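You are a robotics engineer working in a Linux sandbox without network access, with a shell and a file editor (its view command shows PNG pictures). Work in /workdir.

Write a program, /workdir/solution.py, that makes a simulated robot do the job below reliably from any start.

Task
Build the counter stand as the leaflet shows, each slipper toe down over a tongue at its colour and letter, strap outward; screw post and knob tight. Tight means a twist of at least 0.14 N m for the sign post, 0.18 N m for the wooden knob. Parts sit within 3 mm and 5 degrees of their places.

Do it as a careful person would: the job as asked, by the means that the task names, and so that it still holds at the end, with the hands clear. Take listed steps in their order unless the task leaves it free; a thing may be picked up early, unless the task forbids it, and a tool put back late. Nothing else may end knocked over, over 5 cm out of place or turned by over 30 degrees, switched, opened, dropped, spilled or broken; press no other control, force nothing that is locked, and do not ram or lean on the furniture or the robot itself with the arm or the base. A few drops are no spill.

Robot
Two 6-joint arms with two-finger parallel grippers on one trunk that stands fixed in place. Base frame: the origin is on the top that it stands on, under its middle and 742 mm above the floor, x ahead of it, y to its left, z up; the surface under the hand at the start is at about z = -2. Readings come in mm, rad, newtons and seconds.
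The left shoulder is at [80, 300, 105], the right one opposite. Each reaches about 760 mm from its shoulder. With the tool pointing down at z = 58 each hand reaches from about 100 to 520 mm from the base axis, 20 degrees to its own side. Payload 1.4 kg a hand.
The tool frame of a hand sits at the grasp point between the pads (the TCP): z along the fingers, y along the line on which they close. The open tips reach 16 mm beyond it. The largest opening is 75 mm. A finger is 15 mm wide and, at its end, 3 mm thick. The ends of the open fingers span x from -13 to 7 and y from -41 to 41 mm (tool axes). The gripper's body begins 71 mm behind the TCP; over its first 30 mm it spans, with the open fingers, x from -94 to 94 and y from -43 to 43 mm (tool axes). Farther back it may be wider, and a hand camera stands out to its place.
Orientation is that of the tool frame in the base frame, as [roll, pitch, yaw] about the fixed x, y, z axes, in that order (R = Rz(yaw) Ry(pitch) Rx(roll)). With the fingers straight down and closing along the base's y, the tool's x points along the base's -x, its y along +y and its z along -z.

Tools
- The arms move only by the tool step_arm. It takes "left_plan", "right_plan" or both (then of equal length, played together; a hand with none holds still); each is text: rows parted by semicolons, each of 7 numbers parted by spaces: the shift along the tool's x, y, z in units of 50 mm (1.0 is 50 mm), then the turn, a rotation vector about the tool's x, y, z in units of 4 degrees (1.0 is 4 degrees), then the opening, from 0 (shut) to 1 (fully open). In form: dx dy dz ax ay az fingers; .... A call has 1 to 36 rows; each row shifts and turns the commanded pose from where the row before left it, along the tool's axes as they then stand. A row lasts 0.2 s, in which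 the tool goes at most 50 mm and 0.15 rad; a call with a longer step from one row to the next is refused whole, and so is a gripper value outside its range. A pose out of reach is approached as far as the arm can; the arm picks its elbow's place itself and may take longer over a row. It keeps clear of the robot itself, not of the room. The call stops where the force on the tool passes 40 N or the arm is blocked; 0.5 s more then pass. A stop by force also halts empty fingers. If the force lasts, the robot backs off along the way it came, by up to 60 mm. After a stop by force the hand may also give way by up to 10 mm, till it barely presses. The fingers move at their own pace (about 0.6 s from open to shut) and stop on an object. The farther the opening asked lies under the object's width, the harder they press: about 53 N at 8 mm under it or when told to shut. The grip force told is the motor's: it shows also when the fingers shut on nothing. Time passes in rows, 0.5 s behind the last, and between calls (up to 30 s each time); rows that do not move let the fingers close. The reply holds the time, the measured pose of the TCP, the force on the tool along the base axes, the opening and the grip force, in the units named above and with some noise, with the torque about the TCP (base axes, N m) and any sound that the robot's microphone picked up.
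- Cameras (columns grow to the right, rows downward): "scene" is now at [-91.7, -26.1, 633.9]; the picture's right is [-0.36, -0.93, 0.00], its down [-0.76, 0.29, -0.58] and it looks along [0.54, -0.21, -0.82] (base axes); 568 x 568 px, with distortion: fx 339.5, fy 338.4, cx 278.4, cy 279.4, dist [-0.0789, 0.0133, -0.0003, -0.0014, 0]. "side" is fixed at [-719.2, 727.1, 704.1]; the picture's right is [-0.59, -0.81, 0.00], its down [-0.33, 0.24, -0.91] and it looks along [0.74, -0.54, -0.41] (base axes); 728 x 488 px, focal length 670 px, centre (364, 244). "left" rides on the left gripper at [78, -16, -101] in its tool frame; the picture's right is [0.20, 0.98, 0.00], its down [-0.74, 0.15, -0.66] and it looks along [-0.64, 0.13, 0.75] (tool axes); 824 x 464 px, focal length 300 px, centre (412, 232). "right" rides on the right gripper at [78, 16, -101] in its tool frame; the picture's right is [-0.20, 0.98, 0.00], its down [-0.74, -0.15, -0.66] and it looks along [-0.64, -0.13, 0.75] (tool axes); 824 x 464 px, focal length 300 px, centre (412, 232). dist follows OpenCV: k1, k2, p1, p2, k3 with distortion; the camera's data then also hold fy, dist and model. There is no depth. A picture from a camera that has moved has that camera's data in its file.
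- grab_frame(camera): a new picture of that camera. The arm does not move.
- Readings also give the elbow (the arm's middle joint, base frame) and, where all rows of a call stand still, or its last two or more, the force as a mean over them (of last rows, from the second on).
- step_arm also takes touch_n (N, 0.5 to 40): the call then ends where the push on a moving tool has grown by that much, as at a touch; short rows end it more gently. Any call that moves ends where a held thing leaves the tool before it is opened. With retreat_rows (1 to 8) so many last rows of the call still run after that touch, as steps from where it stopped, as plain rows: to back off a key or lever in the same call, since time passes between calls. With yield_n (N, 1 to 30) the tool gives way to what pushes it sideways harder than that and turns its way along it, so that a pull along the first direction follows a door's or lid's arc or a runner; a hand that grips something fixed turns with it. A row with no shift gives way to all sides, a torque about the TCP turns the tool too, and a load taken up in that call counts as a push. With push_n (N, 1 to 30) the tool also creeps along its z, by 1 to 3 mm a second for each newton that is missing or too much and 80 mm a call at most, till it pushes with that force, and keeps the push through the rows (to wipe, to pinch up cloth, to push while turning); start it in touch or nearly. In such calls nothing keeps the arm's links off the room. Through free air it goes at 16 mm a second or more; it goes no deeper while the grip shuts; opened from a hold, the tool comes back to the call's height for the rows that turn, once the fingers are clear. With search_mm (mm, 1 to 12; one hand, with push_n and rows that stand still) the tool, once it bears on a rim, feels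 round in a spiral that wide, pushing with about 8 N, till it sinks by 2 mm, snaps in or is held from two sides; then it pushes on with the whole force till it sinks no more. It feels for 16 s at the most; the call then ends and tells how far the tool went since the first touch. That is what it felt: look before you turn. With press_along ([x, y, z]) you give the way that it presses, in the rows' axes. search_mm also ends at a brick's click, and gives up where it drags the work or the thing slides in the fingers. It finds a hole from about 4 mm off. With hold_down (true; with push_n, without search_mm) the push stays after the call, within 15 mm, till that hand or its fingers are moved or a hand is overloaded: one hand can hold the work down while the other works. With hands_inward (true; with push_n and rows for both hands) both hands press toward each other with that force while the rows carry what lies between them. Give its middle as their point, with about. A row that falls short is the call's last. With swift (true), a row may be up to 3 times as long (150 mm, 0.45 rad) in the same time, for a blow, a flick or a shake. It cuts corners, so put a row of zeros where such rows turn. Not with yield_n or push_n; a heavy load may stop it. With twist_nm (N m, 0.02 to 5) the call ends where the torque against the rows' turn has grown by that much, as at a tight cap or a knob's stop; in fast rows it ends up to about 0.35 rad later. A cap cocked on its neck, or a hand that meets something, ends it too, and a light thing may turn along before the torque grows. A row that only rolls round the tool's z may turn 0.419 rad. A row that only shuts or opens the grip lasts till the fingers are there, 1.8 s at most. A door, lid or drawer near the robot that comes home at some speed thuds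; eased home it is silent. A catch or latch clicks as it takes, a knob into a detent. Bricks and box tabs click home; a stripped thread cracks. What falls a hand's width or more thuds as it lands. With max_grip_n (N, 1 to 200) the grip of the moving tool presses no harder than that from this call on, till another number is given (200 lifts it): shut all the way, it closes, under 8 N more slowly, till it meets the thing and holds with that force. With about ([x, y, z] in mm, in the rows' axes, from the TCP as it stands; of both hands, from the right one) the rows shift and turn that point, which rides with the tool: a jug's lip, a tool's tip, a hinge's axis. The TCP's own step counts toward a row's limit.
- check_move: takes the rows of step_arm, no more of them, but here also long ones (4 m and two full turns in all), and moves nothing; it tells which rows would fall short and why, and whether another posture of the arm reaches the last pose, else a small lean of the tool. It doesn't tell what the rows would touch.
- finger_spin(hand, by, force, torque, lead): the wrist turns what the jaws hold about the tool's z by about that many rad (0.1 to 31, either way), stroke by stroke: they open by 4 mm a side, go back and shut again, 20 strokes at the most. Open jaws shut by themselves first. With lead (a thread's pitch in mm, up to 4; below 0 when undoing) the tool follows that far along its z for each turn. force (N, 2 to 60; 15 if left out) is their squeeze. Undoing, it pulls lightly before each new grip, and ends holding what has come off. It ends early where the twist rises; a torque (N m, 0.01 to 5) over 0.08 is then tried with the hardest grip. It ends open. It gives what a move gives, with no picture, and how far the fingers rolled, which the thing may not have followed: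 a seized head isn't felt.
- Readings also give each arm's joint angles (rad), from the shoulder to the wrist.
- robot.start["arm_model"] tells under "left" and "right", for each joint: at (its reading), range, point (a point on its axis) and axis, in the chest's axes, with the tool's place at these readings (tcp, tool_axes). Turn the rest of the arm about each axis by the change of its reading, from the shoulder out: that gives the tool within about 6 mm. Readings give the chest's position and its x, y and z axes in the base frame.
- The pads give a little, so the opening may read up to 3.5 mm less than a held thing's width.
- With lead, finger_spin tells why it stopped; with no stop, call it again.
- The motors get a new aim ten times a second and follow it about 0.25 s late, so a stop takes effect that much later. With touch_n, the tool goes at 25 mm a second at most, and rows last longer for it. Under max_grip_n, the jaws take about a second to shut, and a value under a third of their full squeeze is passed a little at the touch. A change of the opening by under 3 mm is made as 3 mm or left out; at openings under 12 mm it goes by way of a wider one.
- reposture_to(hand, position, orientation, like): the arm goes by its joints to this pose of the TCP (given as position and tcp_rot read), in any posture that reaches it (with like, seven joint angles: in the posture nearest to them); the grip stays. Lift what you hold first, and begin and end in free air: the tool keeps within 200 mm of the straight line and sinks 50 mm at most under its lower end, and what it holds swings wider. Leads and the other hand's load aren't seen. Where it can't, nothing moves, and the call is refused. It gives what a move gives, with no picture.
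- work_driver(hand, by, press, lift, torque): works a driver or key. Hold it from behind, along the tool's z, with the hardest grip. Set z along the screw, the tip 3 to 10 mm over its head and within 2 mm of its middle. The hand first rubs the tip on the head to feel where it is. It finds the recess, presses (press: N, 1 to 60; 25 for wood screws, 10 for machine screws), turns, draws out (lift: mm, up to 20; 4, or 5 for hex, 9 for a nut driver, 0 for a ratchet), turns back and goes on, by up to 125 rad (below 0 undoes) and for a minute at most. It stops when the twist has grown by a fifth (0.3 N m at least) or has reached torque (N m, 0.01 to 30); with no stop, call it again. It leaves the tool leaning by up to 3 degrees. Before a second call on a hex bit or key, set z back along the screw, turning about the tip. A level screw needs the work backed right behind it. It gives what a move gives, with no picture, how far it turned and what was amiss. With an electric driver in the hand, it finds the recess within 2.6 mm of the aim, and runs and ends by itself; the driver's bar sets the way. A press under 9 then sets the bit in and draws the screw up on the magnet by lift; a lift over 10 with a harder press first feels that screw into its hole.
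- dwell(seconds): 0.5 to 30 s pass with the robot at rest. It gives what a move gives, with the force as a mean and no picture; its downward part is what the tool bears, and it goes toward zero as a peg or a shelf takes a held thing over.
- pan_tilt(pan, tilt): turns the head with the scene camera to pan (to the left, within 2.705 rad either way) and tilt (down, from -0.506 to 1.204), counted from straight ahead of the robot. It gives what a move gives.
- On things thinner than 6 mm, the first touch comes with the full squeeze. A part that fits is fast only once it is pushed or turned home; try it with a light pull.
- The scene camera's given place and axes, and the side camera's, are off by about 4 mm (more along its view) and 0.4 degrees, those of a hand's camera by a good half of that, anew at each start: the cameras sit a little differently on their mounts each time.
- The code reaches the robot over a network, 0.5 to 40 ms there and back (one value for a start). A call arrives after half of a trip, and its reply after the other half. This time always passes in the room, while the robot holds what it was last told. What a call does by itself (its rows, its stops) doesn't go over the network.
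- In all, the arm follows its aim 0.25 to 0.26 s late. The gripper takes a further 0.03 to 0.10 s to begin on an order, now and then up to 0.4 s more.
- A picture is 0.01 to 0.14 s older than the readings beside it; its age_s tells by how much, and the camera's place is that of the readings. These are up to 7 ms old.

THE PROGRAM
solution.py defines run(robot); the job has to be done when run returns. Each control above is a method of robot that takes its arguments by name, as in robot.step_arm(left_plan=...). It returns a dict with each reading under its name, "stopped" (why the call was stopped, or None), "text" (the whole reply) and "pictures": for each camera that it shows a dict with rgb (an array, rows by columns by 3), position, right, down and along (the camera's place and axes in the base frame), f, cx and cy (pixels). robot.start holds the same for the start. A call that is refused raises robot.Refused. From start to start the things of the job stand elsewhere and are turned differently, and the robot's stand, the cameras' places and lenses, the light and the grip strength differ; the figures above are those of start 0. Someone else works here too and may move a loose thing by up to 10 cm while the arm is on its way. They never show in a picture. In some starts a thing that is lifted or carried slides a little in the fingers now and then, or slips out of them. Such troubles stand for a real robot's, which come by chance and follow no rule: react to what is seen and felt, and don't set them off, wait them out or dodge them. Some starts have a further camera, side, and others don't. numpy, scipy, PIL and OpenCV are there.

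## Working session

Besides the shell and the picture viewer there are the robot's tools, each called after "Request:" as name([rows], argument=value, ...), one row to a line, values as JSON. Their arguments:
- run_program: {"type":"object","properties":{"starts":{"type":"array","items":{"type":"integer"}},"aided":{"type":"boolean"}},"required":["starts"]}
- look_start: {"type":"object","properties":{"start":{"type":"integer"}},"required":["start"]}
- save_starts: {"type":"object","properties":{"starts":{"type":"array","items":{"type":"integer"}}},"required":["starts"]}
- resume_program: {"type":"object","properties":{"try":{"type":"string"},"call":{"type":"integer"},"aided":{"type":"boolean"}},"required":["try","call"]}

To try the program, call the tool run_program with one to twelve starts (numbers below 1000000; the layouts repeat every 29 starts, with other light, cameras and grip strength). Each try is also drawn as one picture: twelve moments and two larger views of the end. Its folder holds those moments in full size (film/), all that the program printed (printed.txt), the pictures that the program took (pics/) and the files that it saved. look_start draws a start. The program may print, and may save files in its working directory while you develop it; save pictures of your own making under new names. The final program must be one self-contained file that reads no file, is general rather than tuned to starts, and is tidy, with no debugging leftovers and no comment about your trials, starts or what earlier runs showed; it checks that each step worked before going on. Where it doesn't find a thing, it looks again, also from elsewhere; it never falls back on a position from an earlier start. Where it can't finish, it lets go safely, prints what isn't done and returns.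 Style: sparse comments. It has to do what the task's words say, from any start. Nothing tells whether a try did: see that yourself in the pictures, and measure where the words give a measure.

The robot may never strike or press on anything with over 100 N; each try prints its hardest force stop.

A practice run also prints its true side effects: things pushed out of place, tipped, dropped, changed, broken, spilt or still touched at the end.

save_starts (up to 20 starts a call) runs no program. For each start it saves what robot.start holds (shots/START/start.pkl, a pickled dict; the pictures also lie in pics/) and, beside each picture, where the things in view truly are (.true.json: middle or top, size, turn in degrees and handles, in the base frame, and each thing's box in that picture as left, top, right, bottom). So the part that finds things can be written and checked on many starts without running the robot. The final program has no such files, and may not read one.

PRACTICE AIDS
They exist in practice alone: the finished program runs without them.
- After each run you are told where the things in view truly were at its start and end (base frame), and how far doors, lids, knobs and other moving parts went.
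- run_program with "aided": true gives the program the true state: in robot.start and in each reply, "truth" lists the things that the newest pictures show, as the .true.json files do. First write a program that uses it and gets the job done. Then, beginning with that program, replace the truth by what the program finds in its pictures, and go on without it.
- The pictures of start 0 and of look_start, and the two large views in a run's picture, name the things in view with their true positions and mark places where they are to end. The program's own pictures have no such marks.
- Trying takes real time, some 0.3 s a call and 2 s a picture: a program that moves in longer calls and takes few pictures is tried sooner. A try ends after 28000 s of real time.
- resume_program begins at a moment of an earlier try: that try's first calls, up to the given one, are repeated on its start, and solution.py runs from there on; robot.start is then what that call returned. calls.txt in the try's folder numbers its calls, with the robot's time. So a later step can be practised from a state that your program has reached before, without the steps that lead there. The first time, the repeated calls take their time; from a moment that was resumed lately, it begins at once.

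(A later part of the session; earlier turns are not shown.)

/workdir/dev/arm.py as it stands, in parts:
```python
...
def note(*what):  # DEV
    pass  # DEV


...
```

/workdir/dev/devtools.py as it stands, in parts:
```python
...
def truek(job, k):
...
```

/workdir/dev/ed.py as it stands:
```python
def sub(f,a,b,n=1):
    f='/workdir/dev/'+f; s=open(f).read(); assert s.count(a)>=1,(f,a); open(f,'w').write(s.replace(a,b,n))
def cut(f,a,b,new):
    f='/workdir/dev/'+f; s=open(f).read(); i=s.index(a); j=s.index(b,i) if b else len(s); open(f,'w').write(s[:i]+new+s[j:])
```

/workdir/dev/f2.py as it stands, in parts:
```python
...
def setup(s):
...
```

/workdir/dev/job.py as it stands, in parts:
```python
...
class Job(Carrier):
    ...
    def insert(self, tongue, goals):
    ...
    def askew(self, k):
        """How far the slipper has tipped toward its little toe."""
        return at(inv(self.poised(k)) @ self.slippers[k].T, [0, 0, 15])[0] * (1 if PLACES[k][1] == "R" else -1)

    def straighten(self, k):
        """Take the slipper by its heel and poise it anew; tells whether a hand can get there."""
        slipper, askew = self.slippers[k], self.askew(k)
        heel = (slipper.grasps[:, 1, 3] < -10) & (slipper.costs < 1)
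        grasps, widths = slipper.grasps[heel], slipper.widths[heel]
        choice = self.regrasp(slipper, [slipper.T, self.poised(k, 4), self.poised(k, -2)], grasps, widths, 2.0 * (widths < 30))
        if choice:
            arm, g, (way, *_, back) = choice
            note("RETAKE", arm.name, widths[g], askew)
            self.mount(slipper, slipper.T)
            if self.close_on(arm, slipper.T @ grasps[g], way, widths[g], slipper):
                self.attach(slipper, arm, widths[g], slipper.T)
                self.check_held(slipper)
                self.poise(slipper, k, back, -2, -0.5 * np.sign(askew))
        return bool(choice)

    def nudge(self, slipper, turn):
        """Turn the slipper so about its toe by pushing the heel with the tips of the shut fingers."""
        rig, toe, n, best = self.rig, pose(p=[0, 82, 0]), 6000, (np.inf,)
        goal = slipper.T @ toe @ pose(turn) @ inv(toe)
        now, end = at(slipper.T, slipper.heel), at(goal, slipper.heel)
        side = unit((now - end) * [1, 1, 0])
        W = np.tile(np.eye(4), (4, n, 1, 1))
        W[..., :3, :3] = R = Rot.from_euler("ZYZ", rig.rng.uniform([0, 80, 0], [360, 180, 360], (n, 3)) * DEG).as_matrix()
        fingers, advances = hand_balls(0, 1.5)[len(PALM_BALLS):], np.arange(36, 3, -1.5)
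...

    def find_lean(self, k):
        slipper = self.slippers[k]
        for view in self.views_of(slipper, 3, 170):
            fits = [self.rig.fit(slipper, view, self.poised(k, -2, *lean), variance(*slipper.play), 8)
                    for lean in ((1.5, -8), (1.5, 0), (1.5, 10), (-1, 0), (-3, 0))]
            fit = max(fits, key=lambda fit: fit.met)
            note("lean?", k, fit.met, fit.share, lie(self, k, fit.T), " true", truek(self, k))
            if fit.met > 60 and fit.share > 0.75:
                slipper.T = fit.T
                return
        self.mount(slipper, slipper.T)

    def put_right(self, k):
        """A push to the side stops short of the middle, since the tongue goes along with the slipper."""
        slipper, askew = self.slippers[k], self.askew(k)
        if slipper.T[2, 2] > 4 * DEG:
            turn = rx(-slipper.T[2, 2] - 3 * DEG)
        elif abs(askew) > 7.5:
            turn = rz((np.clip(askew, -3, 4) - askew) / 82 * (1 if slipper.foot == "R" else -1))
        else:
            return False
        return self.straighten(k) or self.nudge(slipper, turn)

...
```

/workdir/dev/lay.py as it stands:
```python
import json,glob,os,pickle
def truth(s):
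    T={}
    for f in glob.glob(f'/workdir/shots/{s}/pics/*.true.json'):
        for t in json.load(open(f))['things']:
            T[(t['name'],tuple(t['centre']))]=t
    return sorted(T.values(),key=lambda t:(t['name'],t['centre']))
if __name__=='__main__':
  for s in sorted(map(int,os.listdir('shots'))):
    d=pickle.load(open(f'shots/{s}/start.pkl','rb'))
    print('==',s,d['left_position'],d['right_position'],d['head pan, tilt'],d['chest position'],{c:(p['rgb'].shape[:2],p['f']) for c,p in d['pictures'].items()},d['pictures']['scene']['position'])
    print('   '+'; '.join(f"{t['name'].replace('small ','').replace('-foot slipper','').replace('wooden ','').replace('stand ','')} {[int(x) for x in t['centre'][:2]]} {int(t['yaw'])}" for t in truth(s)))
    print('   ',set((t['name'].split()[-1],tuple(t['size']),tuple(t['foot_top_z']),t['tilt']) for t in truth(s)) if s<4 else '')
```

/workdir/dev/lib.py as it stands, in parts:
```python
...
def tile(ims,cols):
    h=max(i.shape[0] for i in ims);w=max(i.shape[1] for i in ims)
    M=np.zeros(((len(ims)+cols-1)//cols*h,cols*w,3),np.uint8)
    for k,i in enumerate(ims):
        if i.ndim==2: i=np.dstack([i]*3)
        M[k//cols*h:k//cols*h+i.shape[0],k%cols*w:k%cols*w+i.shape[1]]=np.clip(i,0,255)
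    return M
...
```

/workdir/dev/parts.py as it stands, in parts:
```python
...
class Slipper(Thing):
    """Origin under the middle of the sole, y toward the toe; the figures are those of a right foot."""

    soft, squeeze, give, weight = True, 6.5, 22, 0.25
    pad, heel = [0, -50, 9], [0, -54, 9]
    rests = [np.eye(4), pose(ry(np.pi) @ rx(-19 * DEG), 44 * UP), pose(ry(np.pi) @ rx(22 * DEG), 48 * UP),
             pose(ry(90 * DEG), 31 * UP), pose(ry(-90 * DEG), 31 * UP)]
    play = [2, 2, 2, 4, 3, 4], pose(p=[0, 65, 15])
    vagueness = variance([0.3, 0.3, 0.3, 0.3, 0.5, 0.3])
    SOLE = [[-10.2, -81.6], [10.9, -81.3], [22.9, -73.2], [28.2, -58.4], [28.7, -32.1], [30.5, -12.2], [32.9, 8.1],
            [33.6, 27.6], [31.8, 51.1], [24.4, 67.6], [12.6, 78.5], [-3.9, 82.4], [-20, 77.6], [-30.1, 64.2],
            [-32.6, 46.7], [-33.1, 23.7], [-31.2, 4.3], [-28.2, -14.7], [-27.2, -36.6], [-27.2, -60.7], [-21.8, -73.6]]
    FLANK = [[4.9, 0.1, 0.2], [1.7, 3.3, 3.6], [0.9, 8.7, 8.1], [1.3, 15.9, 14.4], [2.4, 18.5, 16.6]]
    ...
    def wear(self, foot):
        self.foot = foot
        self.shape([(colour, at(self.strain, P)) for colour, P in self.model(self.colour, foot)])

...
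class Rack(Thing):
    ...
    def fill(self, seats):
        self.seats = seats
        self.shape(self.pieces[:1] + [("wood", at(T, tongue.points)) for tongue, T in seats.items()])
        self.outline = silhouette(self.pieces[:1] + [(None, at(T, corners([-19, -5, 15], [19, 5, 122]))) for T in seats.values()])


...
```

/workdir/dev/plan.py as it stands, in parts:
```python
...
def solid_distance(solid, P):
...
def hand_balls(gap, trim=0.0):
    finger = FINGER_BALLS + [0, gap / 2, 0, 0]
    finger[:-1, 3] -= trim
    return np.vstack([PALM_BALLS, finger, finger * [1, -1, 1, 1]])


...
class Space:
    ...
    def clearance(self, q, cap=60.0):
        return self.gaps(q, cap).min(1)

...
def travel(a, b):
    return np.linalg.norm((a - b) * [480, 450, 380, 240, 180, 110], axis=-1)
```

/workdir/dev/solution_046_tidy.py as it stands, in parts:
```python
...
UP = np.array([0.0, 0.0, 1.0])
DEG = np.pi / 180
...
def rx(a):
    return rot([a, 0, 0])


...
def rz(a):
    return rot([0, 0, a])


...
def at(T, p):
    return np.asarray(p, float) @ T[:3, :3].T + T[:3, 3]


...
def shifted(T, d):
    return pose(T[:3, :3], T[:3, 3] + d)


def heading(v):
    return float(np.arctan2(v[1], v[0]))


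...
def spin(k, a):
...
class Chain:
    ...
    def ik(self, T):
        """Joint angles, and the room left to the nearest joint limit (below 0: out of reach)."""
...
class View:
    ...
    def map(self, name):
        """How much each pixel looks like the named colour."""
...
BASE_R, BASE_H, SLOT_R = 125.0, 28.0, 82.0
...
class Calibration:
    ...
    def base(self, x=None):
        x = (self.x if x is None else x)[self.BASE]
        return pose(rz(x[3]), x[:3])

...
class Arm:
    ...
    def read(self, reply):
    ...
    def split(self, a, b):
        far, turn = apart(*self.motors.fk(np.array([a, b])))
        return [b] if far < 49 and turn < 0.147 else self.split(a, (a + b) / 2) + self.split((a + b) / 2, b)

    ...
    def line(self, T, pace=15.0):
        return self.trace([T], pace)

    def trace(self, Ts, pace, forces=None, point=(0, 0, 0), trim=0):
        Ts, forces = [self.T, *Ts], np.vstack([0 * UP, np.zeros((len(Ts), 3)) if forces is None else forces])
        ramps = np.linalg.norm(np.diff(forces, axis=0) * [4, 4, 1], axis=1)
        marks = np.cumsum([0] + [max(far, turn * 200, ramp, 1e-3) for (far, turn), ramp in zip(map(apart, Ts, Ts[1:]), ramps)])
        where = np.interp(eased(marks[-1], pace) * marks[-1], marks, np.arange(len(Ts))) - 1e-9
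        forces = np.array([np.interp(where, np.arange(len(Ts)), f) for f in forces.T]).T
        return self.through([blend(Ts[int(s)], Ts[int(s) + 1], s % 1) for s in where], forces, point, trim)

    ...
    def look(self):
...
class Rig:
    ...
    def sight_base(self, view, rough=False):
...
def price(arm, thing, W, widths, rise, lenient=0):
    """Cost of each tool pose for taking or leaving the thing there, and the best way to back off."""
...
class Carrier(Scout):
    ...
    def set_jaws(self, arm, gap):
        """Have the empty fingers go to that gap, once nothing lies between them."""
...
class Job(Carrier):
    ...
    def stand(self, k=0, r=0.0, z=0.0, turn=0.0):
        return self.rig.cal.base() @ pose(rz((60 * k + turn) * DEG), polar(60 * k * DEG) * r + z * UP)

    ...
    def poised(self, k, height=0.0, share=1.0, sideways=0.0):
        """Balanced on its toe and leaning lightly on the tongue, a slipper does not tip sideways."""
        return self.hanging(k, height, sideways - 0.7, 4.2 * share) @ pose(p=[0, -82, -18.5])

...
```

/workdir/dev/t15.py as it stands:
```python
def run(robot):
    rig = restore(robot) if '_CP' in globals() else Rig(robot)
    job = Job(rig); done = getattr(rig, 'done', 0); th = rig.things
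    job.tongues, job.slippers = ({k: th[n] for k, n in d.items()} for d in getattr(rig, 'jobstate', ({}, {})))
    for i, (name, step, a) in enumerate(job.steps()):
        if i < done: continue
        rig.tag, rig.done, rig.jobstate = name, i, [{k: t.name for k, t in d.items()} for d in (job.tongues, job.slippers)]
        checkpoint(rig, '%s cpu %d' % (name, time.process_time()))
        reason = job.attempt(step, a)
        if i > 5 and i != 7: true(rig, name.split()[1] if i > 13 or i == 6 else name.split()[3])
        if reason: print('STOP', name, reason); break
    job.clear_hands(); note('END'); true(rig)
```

```bash
cd /workdir/dev; cat > s6.py <<'E'
import re,glob,numpy as np
rows=[]
for d in sorted(glob.glob('/workdir/runs/04[3456]_*')):
    L=open(d+'/log.txt').read().splitlines(); re_=None; low=None
    for l in L:
        if 'RETAKE' in l: re_=float(l.split()[-1])
        m=re.search(r'lowered (\S+) (\S+) mid (\S+) (\S+) toe (\S+) (\S+) up (\S+) lean (\S+) (\S+)',l)
        if m: low=list(map(float,m.groups()))
        m=re.search(r'REST (\d) mid (\S+) (\S+) toe (\S+) (\S+) up (\S+) lean (\S+) (\S+)',l)
        if m and low: rows.append([np.nan if re_ is None else re_]+low+list(map(float,m.groups()))); re_=low=None
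R=np.array(rows); print(R.shape)
for name,sel in (('first',np.isnan(R[:,0])),('re+',R[:,0]>0),('re-',R[:,0]<0)):
    for kind,s2 in (('T',R[:,1]<30),('W',R[:,1]>30)):
        A=R[sel&s2]; m=A[:,11]
        print(name,kind,len(A),'fell+',(m>5).sum(),'fell-',(m<-6).sum(),'lean at release %.1f'%A[:,8].mean(),'up %.1f'%A[:,7].mean(), 'toe shift %.1f sd %.1f'%((A[:,13]-A[:,5]).mean(),(A[:,13]-A[:,5]).std()))
A=R[~np.isnan(R[:,0])&(R[:,1]<30)]
np.set_printoptions(precision=1,suppress=True,linewidth=160)
print(A[:,[0,2,3,4,5,6,7,8,9,11,12,13,14,16,17]])
E
python3 s6.py; grep -n "def views_of" -A32 scout.py; grep -n "def measure" -A22 scout.py
```

```text
(393, 18)
first T 134 fell+ 9 fell- 21 lean at release -0.7 up 2.2 toe shift 1.0 sd 2.4
first W 136 fell+ 4 fell- 3 lean at release -0.7 up 5.8 toe shift -0.3 sd 1.3
re+ T 26 fell+ 9 fell- 3 lean at release -1.2 up 0.3 toe shift -0.6 sd 2.4
re+ W 50 fell+ 0 fell- 0 lean at release -1.2 up -0.4 toe shift -0.0 sd 0.8
re- T 11 fell+ 2 fell- 0 lean at release -0.2 up 0.6 toe shift 0.1 sd 2.3
re- W 36 fell+ 1 fell- 0 lean at release -0.3 up -0.2 toe shift -0.2 sd 0.7
[[  8.1  13.9  -0.8   7.6   1.1   1.5   0.1  -1.4   4.3  -1.4   6.6   1.1   2.4  -1.7   2.9]
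 [ 14.   15.1  -1.2   8.7   0.4   2.6  -0.7  -1.2   4.2  -0.9   9.9   0.8   1.3  -1.2   6.1]
 [ -9.   11.6   1.    9.3   1.3   3.6   1.2  -0.2   4.    7.    6.4  -0.9   2.9   5.7   2.4]
 [ 13.3  13.9  -1.7   7.9  -0.4   1.9   1.1  -0.9   4.2  -0.6   8.9   0.    2.   -0.5   4.9]
 [ 14.2  14.5  -0.9   9.3   0.8   3.5  -0.3  -1.2   4.1   0.1  10.2   1.    0.9  -0.4   6.6]
 [ 10.9  13.4  -2.6   9.1  -1.4   4.   -0.1  -0.9   3.6   9.6   6.1   1.9   4.1   5.2   1.5]
 [ 11.1  14.1  -2.5   8.9  -1.3   3.8   3.6  -0.8   3.6  -1.6   6.7   0.3   3.5  -1.3   2.2]
 [-13.9  13.9   0.4   8.9   1.    3.    0.7  -0.4   4.2  -0.1   6.7   0.6   2.7  -0.6   2.8]
 [  8.4  13.9  -1.8   8.9  -0.5   2.9   2.4  -1.    4.3  -1.1   9.2  -1.6  -0.7   0.4   7. ]
 [ 14.1  14.6  -0.7   9.    1.1   3.2  -0.5  -1.3   4.1  -2.8   7.8   0.5   2.5  -2.2   3.8]
 [ -8.   13.3  -0.3   9.9  -0.4   4.3  -1.1   0.    4.   -0.2  10.1  -0.9   3.    0.3   5. ]
 [-12.8  13.6  -0.8   7.8  -0.5   2.2  -0.4  -0.2   4.   -1.4  10.   -0.2   1.9  -0.7   5.7]
 [ 11.3  13.9  -0.4   6.    1.7  -0.7   1.4  -1.4   4.7  10.    9.9  -0.5   3.3   7.7   4.6]
 [ 11.2  13.6  -1.6   5.3   0.3  -0.8   1.3  -1.3   4.3   0.2  10.4  -0.    2.8   0.6   5.4]
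 [ 11.6  14.3  -1.4  10.    0.7   4.2  -1.4  -1.5   4.1   1.9   8.7  -0.5   3.    1.7   4. ]
 [  9.3  14.7   1.9   7.1   4.4   0.8   2.8  -1.7   4.4  11.6   9.1  -2.8   1.4  10.4   5.3]
 [ -8.4  13.6  -0.5   9.5  -0.4   3.7   0.7  -0.1   4.1   0.6   8.3  -1.4   3.1   1.3   3.6]
 [ 14.7  14.5   2.5   6.6   5.5   0.3   0.9  -2.1   4.4  -0.7   7.1  -1.2   3.    0.4   2.9]
 [ 14.3  14.3  -2.1   8.4  -0.7   2.6   1.3  -0.9   4.1   7.8  10.2   1.4   1.7   4.6   5.9]
 [  9.   14.4  -1.8   7.6  -0.2   1.4  -0.5  -1.1   4.4  -2.    9.9   1.2   1.7  -2.3   5.8]
 [ 13.3  14.8  -2.9   8.8  -1.5   3.1  -1.3  -0.9   4.   -1.3   9.8  -0.3   1.6  -0.8   5.8]
 [ -9.4  14.    0.8   7.2   1.5   1.4   0.6  -0.6   4.1  10.1   5.6   0.4   3.3   6.8   1.6]
 [ 11.1  14.5  -1.3   7.    0.4   0.6  -0.6  -1.3   4.5 -10.1   9.8   0.4   0.8  -7.3   6.5]
 [ -9.   14.   -0.    7.9   0.6   2.1   0.5  -0.4   4.1   0.3   8.5  -1.5   2.9   1.2   3.9]
 [  9.3  13.6  -0.6   7.9   1.8   2.1  -1.1  -1.7   4.1  -7.7   9.5  -0.3   2.5  -5.3   4.9]
 [  8.4  14.8  -1.8   8.7  -0.2   2.9  -0.4  -1.1   4.1  -0.7   9.6   1.1   1.6  -1.2   5.7]
 [ 10.6  13.7  -0.1   6.5   2.2   0.3   0.8  -1.6   4.3  -9.6   9.1   0.2   2.4  -7.    4.7]
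 [ -8.4  13.5  -1.7   7.4  -2.2   1.    1.3   0.3   4.5   0.8  10.2   1.2   1.9  -0.7   5.9]
 [ -9.8  13.9  -4.5   9.8  -5.2   4.    0.2   0.5   4.1   0.1   9.2   0.7   4.3  -0.5   3.4]
 [-12.6  13.9  -1.6   8.1  -1.3   2.6  -0.6  -0.1   3.9  -0.5   6.9  -0.8   2.6   0.2   3. ]
 [ 13.1  14.8   0.1   7.1   2.3   1.4  -0.6  -1.5   4.   13.9   9.4  -1.7   1.8  11.    5.4]
 [ 14.5  13.9  -1.6   3.6  -0.1   3.3  -0.3  -1.1   0.2  -0.9   3.2   0.1   3.2  -0.8  -0. ]
 [ -6.5  13.3   2.2   7.8   4.    1.3   3.2  -1.2   4.6   3.3   7.4   2.7   4.6   0.5   2. ]
 [ 13.5  13.6  -2.3   7.8  -0.9   2.    0.7  -1.1   4.1  11.   10.   -1.3   3.    8.9   4.9]
 [ 11.5  14.3  -3.4   7.3  -1.9   1.4  -0.8  -1.    4.2   8.8  10.6  -0.6   3.3   6.9   5.1]
 [ 12.1  14.3  -2.3   7.4  -1.    1.5  -0.   -0.9   4.2  10.6  10.2  -1.8   3.    8.9   5.1]
 [ 13.5  13.9  -2.5   8.   -1.    2.2  -0.1  -1.    4.1  11.5   6.   -2.5   3.6   9.9   1.6]]
116:    def views_of(self, thing, count=4, near=210, facing=None):
117-        """Pictures of the thing from a free hand, each from another side."""
118-        rig, used, steep = self.rig, [], 0.92 if isinstance(thing, Slipper) and not thing.mounted else 0.7
119-        points, middle = at(thing.T, corners(thing.points.min(0), thing.points.max(0))), at(thing.T, thing.middle)
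120-        inner, names = at(thing.T, thing.points[::len(thing.points) // 24 + 1]), [t.name for t in (thing, *thing.seats)]
121-        for _ in range(count):
122-            options = []
123-            for arm in (arm for arm in rig.arms if not arm.held):
124-                q, C = (a[:400] for a in arm.viewpoints(points, near, 400, 22, 85, count=20000))
125-                clear = arm.space(alone=not arm.other.held).clearance(q, 32) > 31 if len(q) else []
126-                q, eyes = q[clear], C[clear, :3, 3]
127-                far = np.linalg.norm(middle - eyes, axis=1)
128-                rays = (middle - eyes) / far[:, None]
129-                cost = far / 150 + np.abs(rays[:, 2] + steep) * 3 + travel(q, arm.q) / 1500
130-                cost += [4 * (1 - rig.visible(eye, inner, arm.other.balls(), names, thing.colour).mean()) for eye in eyes]
131-                cost += sum(3 * np.maximum(rays @ ray, 0) ** 4 for ray in used)
132-                cost += 0 if facing is None else 4 * np.abs(rays @ facing)
133-                options.append((cost.min(initial=99), arm, q, cost))
134-            for _, arm, q, cost in sorted(options, key=lambda o: o[0]):
135-                if len(q):
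136-                    self.give_way(arm, q[cost.argmin()], 45)
137-                if arm.take_best(q, cost, 30):
138-                    view = arm.look()
139-                    rig.sight_base(view)
140-                    view.T = arm.camera()
141-                    used.append(unit(middle - view.T[:3, 3]))
142-                    yield view
143-                    break
144-
145-    def give_way(self, arm, postures, gap):
146-        if not arm.other.held and ball_gaps(*arm.balls(postures), *arm.other.balls()).min() < gap:
147-            arm.other.park(postures)
148-
172:    def measure(self, thing, spread, pivot=np.eye(4), views=(), count=1):
173-        """Settle the pose of a thing at rest by pictures from several sides."""
174-        self.rig.loosen(thing, spread, pivot)
175-        seen = sum(self.rig.sight(thing, view).ok for view in views)
176-        for view in self.views_of(thing, count + 2, 170):
177-            seen += self.rig.sight(thing, view).ok
178-            if seen >= count + len(views):
179-                break
180-        return seen > 0
181-
182-    def overview(self):
183-        """Pictures of the whole table, with the free arms swung out of the way."""
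184-        arms = [arm for arm in self.rig.arms if not arm.held]
185-        for arm in arms:
186-            arm.park()
187-            arm.follow([arm.q, np.array([-2.4 * arm.chain.side, 0.45, 0.75, 1.45, 0, 0])])
188-        views = [self.scene(pan) for pan in (0.8, 0, -0.8)]
189-        for arm in arms:
190-            arm.follow([arm.q, arm.parked()])
191-        return views
192-
193-    def glance(self, thing):
194-        """See with the head's camera whether something has been moved, and if so look at it closely."""
```

```bash
cd /workdir/dev; cat > f10.py <<'E'
from f2 import *
import time
def pinches(o,rng,n=5000,bmax=32):
    A=rng.uniform([-50,-bmax,0],[50,bmax,360],(n,3))
    G=np.tile(np.eye(4),(n,1,1))
    G[:,:3,:3]=Rot.from_euler("ZYX",A*DEG).as_matrix()@spin(2,rng.choice([-90,90],n)*DEG)
    back=rng.uniform(0,11,n)
    G[:,:3,3]=o.heel-back[:,None]*G[:,:3,2]
    h=hand_balls(70,7); P=h[:,:3]@np.swapaxes(G[:,:3,:3],1,2)+G[:,None,:3,3]
    ok=np.min([(solid_distance(b,P)-h[:,3]).min(1) for b in o.bulk],0)>4
    return G[ok],np.full(ok.sum(),54.),(np.abs(A[:,0])/60+(A[:,1]/22)**2+back/12)[ok],A[ok],back[ok]
for s in map(int,sys.argv[1:]):
    rig,job,nt,val=setup(s); th=rig.things; rack=th['rack']
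    for k in range(6):
        o=list(rack.seats)[0]; rack.fill({t:T for t,T in rack.seats.items() if t is not o}); o.T=job.stand(k,SLOT_R,-22,90); job.slippers[k].T=job.poised(k,-2,1.6)
    th['post'].T=job.stand(); th['sign'].T=job.stand(z=190); th['knob'].T=job.stand(z=240); out=[]
    G,w,c,A,back=pinches(job.slippers[0],rig.rng); t0=time.time()
    for k in sorted(range(6),key=lambda k:-job.stand(k,80)[0,3])[:3]:
        o=job.slippers[k]; r='%d(%d)'%(k,heading(job.stand(k)[:3,0])/DEG)
        for lean in (9,-9):
            T=job.poised(k,-2,1.6,lean); best=(np.inf,'-')
            for len_ in (0,3):
              for arm in rig.arms:
                i=np.arange(len(G)); tot=c.copy()
                for S in (T,job.poised(k,4),job.poised(k,-2)):
                    if len(i): tot[i]+=price(arm,o,S@G[i],w[i],0,len_)[0]; i=np.flatnonzero(np.isfinite(tot))
                j=tot.argmin()
                best=min(best,(tot[j],'%s g%d b%d s%d L%d'%(arm.name[0],A[j,0],A[j,1],back[j],len_))) if np.isfinite(tot[j]) else best
              if np.isfinite(best[0]): break
            r+=' '+best[1]+' /'
        out.append(r.ljust(46))
    print(s,rig.cal.base()[:2,3].round(),*out,len(G),round(time.time()-t0),flush=True)
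E
(timeout 560 python3 f10.py 1 5 7 9 10 > /tmp/a.txt 2>&1 &) ; timeout 560 python3 f10.py 15 20 21 24 27 > /tmp/b.txt 2>&1; sleep 5; cat /tmp/a.txt /tmp/b.txt; grep -n "PALM_BALLS\|FINGER_BALLS" plan.py | head; sed -n '/^PALM_BALLS/,/^def arm_balls/p' plan.py; sed -n '/^class Sign/,/^class Post/p' parts.py
```

```text
1 [402. 194.] 0(11) - / - /                                  5(-48) r g12 b25 s5 L0 / r g29 b13 s9 L0 /     1(71) l g-25 b8 s4 L0 / l g-44 b23 s9 L0 /     2063 4
5 [519. 129.] 0(-4) - / - /                                  1(55) l g-40 b26 s1 L0 / l g-40 b-28 s10 L0 /  5(-64) r g23 b15 s3 L0 / r g49 b-30 s6 L0 /    2063 4
7 [ 538. -187.] 1(-23) - / - /                                 2(36) - / - /                                  0(-83) r g29 b13 s9 L0 / r g28 b19 s4 L0 /     2063 4
9 [400. 150.] 0(-6) - / - /                                  1(53) l g-40 b26 s1 L0 / l g-44 b23 s9 L0 /    5(-65) r g3 b15 s2 L0 / r g22 b-2 s8 L0 /      2063 4
10 [ 551. -207.] 0(7) - / - /                                   5(-52) - / r g47 b-24 s1 L0 /                  1(66) - / - /                                  2063 3
15 [522. 144.] 3(-1) - / - /                                  4(58) l g-40 b-28 s10 L3 / l g-40 b26 s1 L0 /  2(-61) r g23 b15 s3 L0 / r g35 b27 s6 L0 /     2063 4
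20 [ 279. -208.] 0(-16) - / - /                                 1(44) l g-21 b-6 s0 L0 / l g-24 b-11 s2 L0 /   5(-75) r g42 b-29 s0 L0 / r g42 b-29 s0 L0 /   2063 5
21 [418. 173.] 0(-6) - / - /                                  1(53) l g-40 b26 s1 L0 / l g-44 b23 s9 L0 /    5(-65) r g3 b15 s2 L0 / r g22 b-2 s8 L0 /      2063 4
24 [393. 236.] 2(28) - / l g-32 b29 s7 L0 /                   1(-31) - / r g47 b-24 s1 L0 /                  3(89) l g-25 b8 s4 L0 / l g-25 b-23 s8 L0 /    2063 4
27 [287. 230.] 0(4) - / - /                                   5(-55) r g3 b15 s2 L0 / r g22 b-2 s8 L0 /      1(64) l g-40 b26 s1 L0 / l g-44 b23 s9 L0 /    2063 4
50:PALM_BALLS = np.vstack([balls([-44, 0, -140], [-44, 0, -108], 36, 2), balls([-24, -30, -84], [-24, 30, -84], 20, 3),
53:FINGER_BALLS = np.vstack([balls([4, 1.5, 12], [2, 3, -10], 4.5, 4, 6), balls([-7, 1.5, 10], [-21, 3, -11], 4.5, 4, 6),
59:    finger = FINGER_BALLS + [0, gap / 2, 0, 0]
61:    return np.vstack([PALM_BALLS, finger, finger * [1, -1, 1, 1]])
PALM_BALLS = np.vstack([balls([-44, 0, -140], [-44, 0, -108], 36, 2), balls([-24, -30, -84], [-24, 30, -84], 20, 3),
                        balls([-72, -28, -83], [-72, 28, -83], 21, 3), balls([0, 0, -112], [55, 0, -104], 12, 4, 20),
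                        [[82, -12, -105, 24], [82, 12, -105, 24]]])
FINGER_BALLS = np.vstack([balls([4, 1.5, 12], [2, 3, -10], 4.5, 4, 6), balls([-7, 1.5, 10], [-21, 3, -11], 4.5, 4, 6),
                          balls([-1, 5, -22], [-5, 10, -58], 9, 3, 15), balls([-25, 5, -22], [-58, 10, -66], 9, 4, 17),
                          [[-25, 10, -52, 14], [-84, 11, -68, 14]]])


def hand_balls(gap, trim=0.0):
    finger = FINGER_BALLS + [0, gap / 2, 0, 0]
    finger[:-1, 3] -= trim
    return np.vstack([PALM_BALLS, finger, finger * [1, -1, 1, 1]])


def arm_balls(chain, q, hand):
class Sign(Thing):
    weight = 0.5
    play = [0.5, 0.5, 3, 0.5, 0.5, 4], np.eye(4)
    rests = [np.eye(4), pose(rx(90 * DEG), 10 * UP), pose(ry(90 * DEG), 60 * UP)]

    def __init__(self):
        grasps = []
        for x in (-40, 0, 40):
            grasps += fan([x, 0, 34], [0, 1, 0], -UP, range(-180, 180, 10), 20, abs(x) / 80)
            grasps += fan([x, 0, 25], UP, [0, 1, 0], range(0, 360, 15), 50, 1)
            for up in (np.array([0, s, 0.0]) for s in (1, -1)):
                grasps += [(above(G, 50, -10, up), 50, 1.5) for G, _, _ in fan([x, 0, 25], UP, -up, range(-70, 71, 10), 50)]
            for skew in (-40, -20, 20, 40):
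                grasps += fan([x, 0, 42], polar((90 + skew) * DEG), -UP, range(-70, 71, 20), 20 + abs(skew),
                              MAKESHIFT + abs(skew) / 10)
        cloud = np.vstack([balls([-49, 0, z], [49, 0, z], 17, 6) for z in (12, 38)])
        super().__init__("sign", "pink", [("pink", corners([-60, -10, 0], [60, 10, 50]))],
                         [box(pose(p=[0, 0, 25]), [60, 10, 25])], cloud, grasps)

    def gripped(self, G, width):
        if abs(G[1, 1]) < 0.5:
            return np.eye(4), width
        return pose(rz(np.arctan(-G[0, 1] / G[1, 1])), G[:3, 3]) @ pose(p=-G[:3, 3]), 20


class Knob(Thing):
    swings = (0.1, 15, 30, 38, 45, 52, 60, 75, 90)
    rests = [np.eye(4), pose(rx(np.pi), 28 * UP), pose(rx(75 * DEG), 10.7 * UP), pose(rx(90 * DEG), 16 * UP)]

    def __init__(self):
        head = lathe([(11, 14), (16, 18), (16, 25), (15, 27), (12.5, 28)])
        grasps = [(G @ pose(p=-5 * UP), width, cost) for G, width, cost in round_grasps([(22, 0)], self.swings, 32)]
        super().__init__("knob", "wood", [("wood", head), ("wood", lathe([(11, 0), (11, 15)]))], [drum(pose(), 16, 0, 28)],
                         np.array([[0, 0, 16, 20.0]]), grasps + round_grasps([(27, 1)], (49, 58, 64), 32))


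class Rack(Thing):
    SEATS = [pose(p=[0, y, 5]) for y in range(-100, 101, 40)]

    def __init__(self, tongues):
        super().__init__("rack", "wood", [("wood", corners([-30, -120, 0], [30, 120, 22]))],
                         [box(pose(p=[0, 0, 11]), [30, 120, 11])], balls([0, -100, 11], [0, 100, 11], 30, 3), None)
        self.fill(dict(zip(tongues, self.SEATS)))

    def fill(self, seats):
        self.seats = seats
        self.shape(self.pieces[:1] + [("wood", at(T, tongue.points)) for tongue, T in seats.items()])
        self.outline = silhouette(self.pieces[:1] + [(None, at(T, corners([-19, -5, 15], [19, 5, 122]))) for T in seats.values()])


class Leaflet(Thing):
    def __init__(self):
        board = at(LEAFLET_LEAN, corners([0, -210, 0], [1, 210, 303]))
        bulk = [box(LEAFLET_LEAN @ pose(p=[0, 0, 152]), [4, 213, 154]), box(pose(p=[100, 0, 0]), [100, 213, 4])]
        super().__init__("leaflet", "light", [("light", board)], bulk, None, None)
```

```bash
cd /workdir/dev; sed -n '/^def finger_outline/,/^def [a-z]*_outline/p;/^def hand_hulls/,/^$/p' models.py | head -50; grep -n "FINGER\b\|FINGER =" *.py | head -5; sed -n 1,82p devtools.py
```

```text
def finger_outline(side, gap):
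    rows = []
    for s, edges in FINGER_EDGES.items():
        flip = np.array([1, s * side, 1])
        for a, b, out in edges:
            a, b = (np.array([a, b]) + [0, gap / 2, 0]) * flip
            if out > 0 or gap > 40:
                rows += [[p, unit(b - a), flip * [0, out, 0]] for p in np.linspace(a, b, int(np.linalg.norm(b - a) / 1.5))]
    return lambda eye: [("dark", *np.moveaxis(np.array(rows), 1, 0))]


def hand_hulls(side, gap):
def hand_hulls(side, gap):
    tip = [[8, 0, 16], [8, 2, 16], [-10, 0, 14], [-10, 2, 14], [8, 0, -12], [8, 6, -12], [-29, 0, -12], [-29, 6, -12]]
    tip = [[8, 0, 16], [8, 2, 16], [-10, 0, 14], [-10, 2, 14], [8, 0, -12], [8, 6, -12], [-29, 0, -12], [-29, 6, -12]]
    hulls = [corners([-75, -46, -130], [-14, 46, -71])]
    hulls = [corners([-75, -46, -130], [-14, 46, -71])]
    for s, z in ((1, -62), (-1, -71)):
    for s, z in ((1, -62), (-1, -71)):
        root = tip[4:] + [[8, 21, -49], [9, 21, z], [10, 0, z], [-71, 0, -71], [-71, 21, -71]]
        root = tip[4:] + [[8, 21, -49], [9, 21, z], [10, 0, z], [-71, 0, -71], [-71, 21, -71]]
        plate = corners([-75, 0, -82], [-25, 21, -64]) if s > 0 else corners([-30, -31, -72], [8, 21, -63])
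        plate = corners([-75, 0, -82], [-25, 21, -64]) if s > 0 else corners([-30, -31, -72], [8, 21, -63])
        hulls += [(np.array(h) + [0, gap / 2, 0]) * [1, s * side, 1] for h in (tip, root, plate)]
        hulls += [(np.array(h) + [0, gap / 2, 0]) * [1, s * side, 1] for h in (tip, root, plate)]
    return hulls
    return hulls



def silhouette(pieces, step=2.5):
    """Outline function of a union of convex pieces, each a colour and its corner points."""
    def outline(eye):
        rims = []
        for colour, P in pieces:
            z = unit(P.mean(0) - eye)
            C = (P - eye) @ axes(z, np.roll(z, 1) * [1, -1, 0.5] + 0.01)
            flat = (C[:, :2] / np.maximum(C[:, 2:], 1)).astype(np.float32)
            loop = P[cv2.convexHull(flat, returnPoints=False)[:, 0]]
            side = np.roll(loop, -1, 0) - loop
            out = np.cross(side, loop - eye)
            out /= np.linalg.norm(out, axis=1, keepdims=True) + 1e-12
            rims.append((colour, loop, side, out * -np.sign(out @ z)[:, None]))
        groups = []
        for k, (colour, loop, side, out) in enumerate(rims):
            length = np.linalg.norm(side, axis=1)
            ends = np.cumsum(length)
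            s = np.arange(step / 2, ends[-1], step)
            i = np.searchsorted(ends, s)
            along = side[i] / length[i, None]

# ---- development only ----
import pickle, os, time, traceback
_LOG = open('log.txt', 'w'); _RIG = []
def _f(x):
    if isinstance(x, np.ndarray): return '[' + ' '.join(('%.1f' if np.abs(x).max() > 1.01 else '%.2f') % v for v in x.ravel()) + ']'
    if isinstance(x, (float, np.floating)): return '%.2f' % x
    return str(x)
def note(*a):
    if a[0] == 'TROUBLE' and _RIG: checkpoint(_RIG[0])
    _LOG.write('%6.1f ' % (_RIG[0].reply['time_s'] if _RIG else 0) + ' '.join(map(_f, a)) + '\n'); _LOG.flush()
    if a[0] in ('seat', 'swung', 'thread', 'stroke', 'sign down', 'SCREW', 'sign off') and JOG and _RIG[0].robot.truth: jog(_RIG[0])
JOG = False
def jog(rig):
    rig.robot.grab_frame(camera='scene'); Y = ['.'] * 6
    if tget('base'): rig.B0 = shifted(tpose(tget('base')[0]), [0, 0, 8])
    for t in tget('slipper'):
        p = at(inv(rig.B0), t['centre']); k = round(heading(p) / DEG / 60) % 6
        Y[k] = '%d' % round((rz(-k * 60 * DEG) @ p)[1] * (1 if k % 2 else -1))
    note('JOG', *Y, rig.B0[:2, 3], round(heading(rig.B0[:3, 0]) / DEG))
class _Count:
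    def __init__(s, r): s._r = r; s.n = 0; s.truth = r.start.get('truth'); s.start = r.start; s.Refused = r.Refused
    def __getattr__(s, k):
        f = getattr(s._r, k)
        def g(**a):
            s.n += 1
            r = f(**a)
            if r.get('truth'): s.truth = r['truth']
            for key in r:
                if key not in s.start and not any(w in key for w in ('mean force', 'joints allow', 'taken', 'truth', 'in reach')): note('   reply:', key, r[key])
            return r
        return g
_init = Rig.__init__
def _init2(self, robot, pics=None):
    robot = _Count(robot)
    if pics: robot.start = dict(robot.start, pictures={k: dict(p, rgb=np.full(p['rgb'], 99, np.uint8)) for k, p in pics.items()})
    _init(self, robot); _RIG[:] = [self]; os.makedirs('views', exist_ok=True); self.tag = ''
Rig.__init__ = _init2
def _record(self, view, pic, arm):
    n = view.n = self.robot.n
    p = dict(pic); p['rgb'] = cv2.imencode('.jpg', p['rgb'], [cv2.IMWRITE_JPEG_QUALITY, 98, cv2.IMWRITE_JPEG_SAMPLING_FACTOR, cv2.IMWRITE_JPEG_SAMPLING_FACTOR_444])[1]
    pickle.dump(dict(pic=p, T=view.T, cam=arm.name if arm else 'scene', base=self.cal.base(), tag=self.tag, truth=self.robot.truth, cast=arm.cast if arm else None,
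        arms={a.name: dict(T=a.T, q=a.q, mount=a.mount(), gap=a.gap) for a in self.arms},
        things={k: dict(T=t.T, grip=t.grip, hand=t.hand.name if t.hand else None, foot=getattr(t, 'foot', None)) for k, t in self.things.items()}), open('views/%04d.pkl' % n, 'wb'))
    note('  pic', n, arm.name if arm else 'scene', self.tag)
Rig.record = _record
def tget(n): return [t for t in _RIG[0].robot.truth if n in t['name']]
def tpose(t): return pose(rz(t['yaw'] * DEG), t['centre'])
def safe(f):
    def g(robot):
        try: f(robot)
        except BaseException:
            t = traceback.format_exc(); note(t); print('CRASH', t[-400:])
    return g
_send = Arm.send; _SENDS = open('sends.pkl', 'wb')
def _send2(self, aims, rest=1, **o):
    a0, r0 = self.aim.copy(), self.reading.copy()
    r = _send(self, aims, rest, **o)
    pickle.dump(dict(arm=self.name, n=self.rig.robot.n, a0=a0, r0=r0, aims=np.array(aims), aim=self.aim, reading=self.reading, F=self.force, M=self.torque, o=o, stop=r, text=self.rig.reply['text'], gap=self.gap), _SENDS); _SENDS.flush()
    return r
Arm.send = _send2

def _state(o, skip): return {k: v for k, v in vars(o).items() if k not in skip}
def checkpoint(rig, label=''):
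    d = dict(cal=vars(rig.cal), rig=_state(rig, ('robot', 'cal', 'arms', 'things', 'reply', 'resting', 'views')),
             arms=[dict(_state(a, ('rig', 'chain', 'motors', 'drive', 'blank', 'held')), drive=vars(a.drive)) for a in rig.arms],
             things={k: dict(_state(t, ('outline', 'hand', 'hands', 'grasps', 'widths', 'costs', 'pieces', 'points', 'bulk', 'cloud', 'kinds', 'misses')), kind=type(t).__name__, seats={o.name: T for o, T in t.seats.items()}, hand=t.hand and t.hand.name) for k, t in rig.things.items()})
    pickle.dump(d, open('cp%d.pkl' % rig.robot.n, 'wb')); note('CHECKPOINT', rig.robot.n, label)
def restore(robot):
    import base64, zlib
    d = pickle.loads(zlib.decompress(base64.b64decode(_CP))); rig = Rig(robot, d['pics']); rig.robot.n = d['n']; rig.robot.truth = rig.robot.truth or []
    vars(rig.cal).update(d['cal']); vars(rig).update(d['rig'])
    for a, s in zip(rig.arms, d['arms']): vars(a.drive).update(s.pop('drive')); vars(a).update(s); a.set_limits(); a.chain.stance = a.stance(); note('restored', a.name, (a.reading - (a.read(robot.start) or a.reading)) * 1000)
    for k, s in d['things'].items():
        kind, hand = s.pop('kind'), s.pop('hand')
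        t = rig.things[k]; seats = s.pop('seats'); s.pop('misses', 0)
        vars(t).update(s)
        if kind == 'Slipper': t.wear(t.foot)
        if kind == 'Rack': t.fill({rig.things[n]: T for n, T in seats.items()})
        if hand: t.hand = rig.arms[hand == 'right']; t.hand.held = t
    return rig
def lie(job, k, T):
```

```bash
cd /workdir/dev; cat > e.py <<'E'
from ed import *
cut('job.py','    def nudge(self, slipper, turn):','    def find_lean(self, k):','''    def rock(self, k):
        """Lead the heel past the middle and back with a fingertip on top of it; the tongue then pries the toe into line."""
        rig, slipper, n, best = self.rig, self.slippers[k], 5000, (np.inf,)
        leans = (0, 1 - np.clip(0.7 * self.askew(k), -8, 8), 0)
        path = [at(T, slipper.heel) for T in (slipper.T, *(self.poised(k, 0, 1, lean) for lean in leans))]
        W = np.tile(np.eye(4), (6, n, 1, 1))
        W[..., :3, :3] = R = Rot.from_euler("ZYZ", rig.rng.uniform([0, 105, 0], [360, 180, 360], (n, 3)) * DEG).as_matrix()
        tips = FINGERTIPS[(R[:, 2] @ FINGERTIPS.T).argmin(1)]
        for S, point in zip(W, (path[0] + 24 * UP, *path, path[-1] + 24 * UP)):
            S[:, :3, 3] = point - np.einsum("nij,nj->ni", R, tips)
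        for arm in rig.arms:
            q, room = arm.chain.ik(W)
            i = np.flatnonzero((room.min(0) > 0.03) & (tips[:, 2] > 0))
            if len(i):
                space = arm.space(hand_balls(0, 14), [slipper.name], True)
                clear = space.clearance(q[:, i].reshape(-1, 6), 25).reshape(6, -1).min(0)
                cost = 25 / np.maximum(clear - 5, 1) + 0.2 / (room.min(0)[i] + 0.03) + 2 * R[i, 2, 2]
                cost[clear <= 8] = np.inf
                best = min(best, (cost.min(), i[cost.argmin()], arm), key=lambda option: option[0])
        if np.isinf(best[0]):
            return False
        W, tip, arm = W[:, best[1]], tips[best[1]], best[2]
        note("ROCK", k, arm.name, best[0], W[0, :3, 2], tip, leans[1])
        self.set_jaws(arm, 0)
        with suppress(Blocked):
            self.travel(arm, arm.chain.ik(W[0])[0])
            rig.sight_base(arm.look())
            arm.trace(W[[0, 1, 1]], 4, np.outer([0, 0, PRESS], -UP), tip)
            note("  pressed", self.stand(k)[:3, :3].T @ (at(arm.T, tip) - path[0]))
            for j in (3, 4):
                arm.trace(W[[j - 2, 2, 3] if j == 3 else [3, 4]], 5, np.outer([PRESS] * (6 - j), -UP), tip)
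                rig.robot.grab_frame(camera="scene")
                note("  led", self.stand(k)[:3, :3].T @ (at(arm.T, tip) - path[j - 1]), truek(self, k))
            arm.line(shifted(arm.T, 24 * UP), 4)
            rig.robot.grab_frame(camera="scene")
            note("  left", truek(self, k))
            slipper.T = self.poised(k)
            return True

''')
sub('job.py','''        slipper, askew = self.slippers[k], self.askew(k)
        if slipper.T[2, 2] > 4 * DEG:
            turn = rx(-slipper.T[2, 2] - 3 * DEG)
        elif abs(askew) > 7.5:
            turn = rz((np.clip(askew, -3, 4) - askew) / 82 * (1 if slipper.foot == "R" else -1))
        else:
            return False
        return self.straighten(k) or self.nudge(slipper, turn)
''','''        tipped = self.slippers[k].T[2, 2] > 4 * DEG or abs(self.askew(k)) > 7.5
        return tipped and (self.straighten(k) or self.rock(k))
''')
sub('job.py','''        """A push to the side stops short of the middle, since the tongue goes along with the slipper."""
''','')
sub('parts.py','pad, heel = [0, -50, 9], [0, -54, 9]','pad, heel = [0, -50, 9], [0, -81.5, 9]')
sub('plan.py','''

def hand_balls(''','''FINGERTIPS = np.array([[x, s * y, z] for x, y, z in ((8, 2, 16), (-10, 2, 14), (8, 6, -12), (-29, 6, -12)) for s in (1, -1)])


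def hand_balls(''')
E
python3 e.py; grep -n "FINGERTIPS" -B3 -A3 plan.py | head -20; grep -n "\.heel" *.py | grep -v "^f[0-9]\|^t[0-9]\|^e.py"; python3 - <<'E'
import sys; sys.path.insert(0,'.')
from lib import *
s=Slipper('a','teal'); s.wear('R'); P=s.points; print(P[np.argsort(P[:,1])[:8]].round(1)); print(P[np.argsort(-P[:,1])[:8]].round(1))
E
grep -n "FINGER_EDGES" -A8 models.py | head -14
```

```text
53-FINGER_BALLS = np.vstack([balls([4, 1.5, 12], [2, 3, -10], 4.5, 4, 6), balls([-7, 1.5, 10], [-21, 3, -11], 4.5, 4, 6),
54-                          balls([-1, 5, -22], [-5, 10, -58], 9, 3, 15), balls([-25, 5, -22], [-58, 10, -66], 9, 4, 17),
55-                          [[-25, 10, -52, 14], [-84, 11, -68, 14]]])
56:FINGERTIPS = np.array([[x, s * y, z] for x, y, z in ((8, 2, 16), (-10, 2, 14), (8, 6, -12), (-29, 6, -12)) for s in (1, -1)])
57-
58-
59-def hand_balls(gap, trim=0.0):
job.py:197:        path = [at(T, slipper.heel) for T in (slipper.T, *(self.poised(k, 0, 1, lean) for lean in leans))]
solution_046_tidy.py:2474:        now, end = at(slipper.T, slipper.heel), at(goal, slipper.heel)
[[ -2.5 -80.6   8.7]
 [  2.7 -80.5   8.7]
 [ -2.4 -80.2  15.9]
 [ -7.  -80.2   8.7]
 [  2.7 -80.1  15.9]
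 [  7.3 -80.    8.7]
 [ -2.4 -79.8   3.3]
 [ -7.  -79.8  15.9]]
[[-2.  80.5  8.1]
 [-6.  80.4  8.1]
 [-2.1 80.1 14.4]
 [ 1.9 80.1  8.1]
 [-6.  80.  14.4]
 [-9.9 79.7  8.1]
 [-2.1 79.7  3.6]
 [ 1.9 79.7 14.4]]
53:FINGER_EDGES = {
54-    1: [([-13.9, -0.2, 8.9], [-42.1, 1.0, -31.0], -1), ([7.7, 1.9, 12.3], [7.7, 5.7, -8.7], 1),
55-        ([8.1, 7.1, -15.6], [8.1, 19.2, -44.5], 1)],
56-    -1: [([-13.6, 0.8, 8.7], [-42.5, 1.0, -30.6], -1), ([8.1, 1.45, 12.3], [8.1, 5.25, -8.7], 1),
57-         ([8.4, 6.6, -15.8], [8.4, 18.7, -44.7], 1), ([-0.1, 0.2, 15.4], [-7.8, 0.2, 12.1], -1)]}
58-
59-
60-def finger_outline(side, gap):
61-    rows = []
62:    for s, edges in FINGER_EDGES.items():
63-        flip = np.array([1, s * side, 1])
64-        for a, b, out in edges:
65-            a, b = (np.array([a, b]) + [0, gap / 2, 0]) * flip
66-            if out > 0 or gap > 40:
```

```bash
cd /workdir/dev; mv solution_046_tidy.py old/; cat > e.py <<'E'
from ed import *
sub('parts.py','[0, -81.5, 9]','[0, -80.5, 9.5]')
sub('plan.py','''FINGERTIPS = np.array([[x, s * y, z] for x, y, z in ((8, 2, 16), (-10, 2, 14), (8, 6, -12), (-29, 6, -12)) for s in (1, -1)])''',
'''FINGERTIPS = np.array([[x, s * y, z] for x, y, z in ((7, 2, 16), (0, 2, 15.4), (-13.7, 2.5, 8.8), (8, 6, -12), (-29, 6, -12))
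                       for s in (1, -1)])''')
sub('job.py','self.poised(k, 0, 1, lean) for','self.poised(k, -1, 1, lean) for')
E
python3 e.py; cat > t23.py <<'E'
PRESS = 2.0
_sa = Job.straighten_all
def _sa2(self):
    self.straighten = lambda k: False
    _sa(self)
    for k in range(6): self.find_lean(k)
Job.straighten_all = _sa2
E
python3 mkcp.py 046_start181 1078; sh build.sh cp.py t15.py t23.py
```

```text
(no output)
```

Request:
resume_program(try="046_start181", call=1078, aided=true)

```text
start 181: the program ran to its end; ended at 2423 s after 166 calls; force stops 0; side effects: none; picture: runs/048_start181/film.png
truly, at the start (base frame, mm): stand base middle [538.0, -187.0, 14.0], turned -83.0 degrees; small orange right-foot slipper middle [389.0, -574.0, 18.0], turned 16.0 degrees; small orange left-foot slipper middle [455.0, 202.0, 18.0], turned 180.0 degrees; small purple right-foot slipper middle [188.0, 226.0, 18.0], turned -26.0 degrees; small purple left-foot slipper middle [548.0, -430.0, 18.0], turned 175.0 degrees; small teal right-foot slipper middle [173.0, -592.0, 18.0], turned -161.0 degrees; small teal left-foot slipper middle [350.0, 182.0, 18.0], turned -161.0 degrees; wooden tongue middle [209.0, 25.0, 60.0], turned -84.0 degrees; wooden tongue middle [243.0, 28.0, 60.0], turned -84.0 degrees; wooden tongue middle [283.0, 33.0, 60.0], turned -84.0 degrees; wooden tongue middle [328.0, 38.0, 60.0], turned -84.0 degrees; wooden tongue middle [368.0, 42.0, 60.0], turned -84.0 degrees; wooden tongue middle [402.0, 46.0, 60.0], turned -84.0 degrees; stand sign middle [219.0, -414.0, 19.0], turned 75.0 degrees; sign post middle [411.0, -403.0, 133.0], turned -74.0 degrees; wooden knob middle [136.0, -214.0, 8.0], turned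 -134.0 degrees
truly, at the end (base frame, mm): stand base middle [539.0, -187.0, 14.0], turned -83.0 degrees; small orange right-foot slipper middle [452.0, -149.0, 100.0], turned 66.0 degrees; small orange left-foot slipper middle [463.0, -241.0, 100.0], turned 122.0 degrees; small purple right-foot slipper middle [554.0, -280.0, 100.0], turned -173.0 degrees; small purple left-foot slipper middle [621.0, -234.0, 99.0], turned -114.0 degrees; small teal right-foot slipper middle [621.0, -140.0, 98.0], turned -47.0 degrees; small teal left-foot slipper middle [529.0, -93.0, 100.0], turned 2.0 degrees; wooden tongue middle [549.0, -271.0, 61.0], turned -173.0 degrees; wooden tongue middle [609.0, -138.0, 62.0], turned -53.0 degrees; wooden tongue middle [616.0, -222.0, 61.0], turned -113.0 degrees; wooden tongue middle [528.0, -102.0, 61.0], turned -173.0 degrees; wooden tongue middle [471.0, -237.0, 61.0], turned -53.0 degrees; wooden tongue middle [461.0, -154.0, 61.0], turned -113.0 degrees; stand sign middle [539.0, -186.0, 237.0], turned -84.0 degrees; sign post middle [539.0, -187.0, 147.0], turned -20.0 degrees; wooden knob middle [539.0, -187.0, 276.0], turned 66.0 degrees
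```

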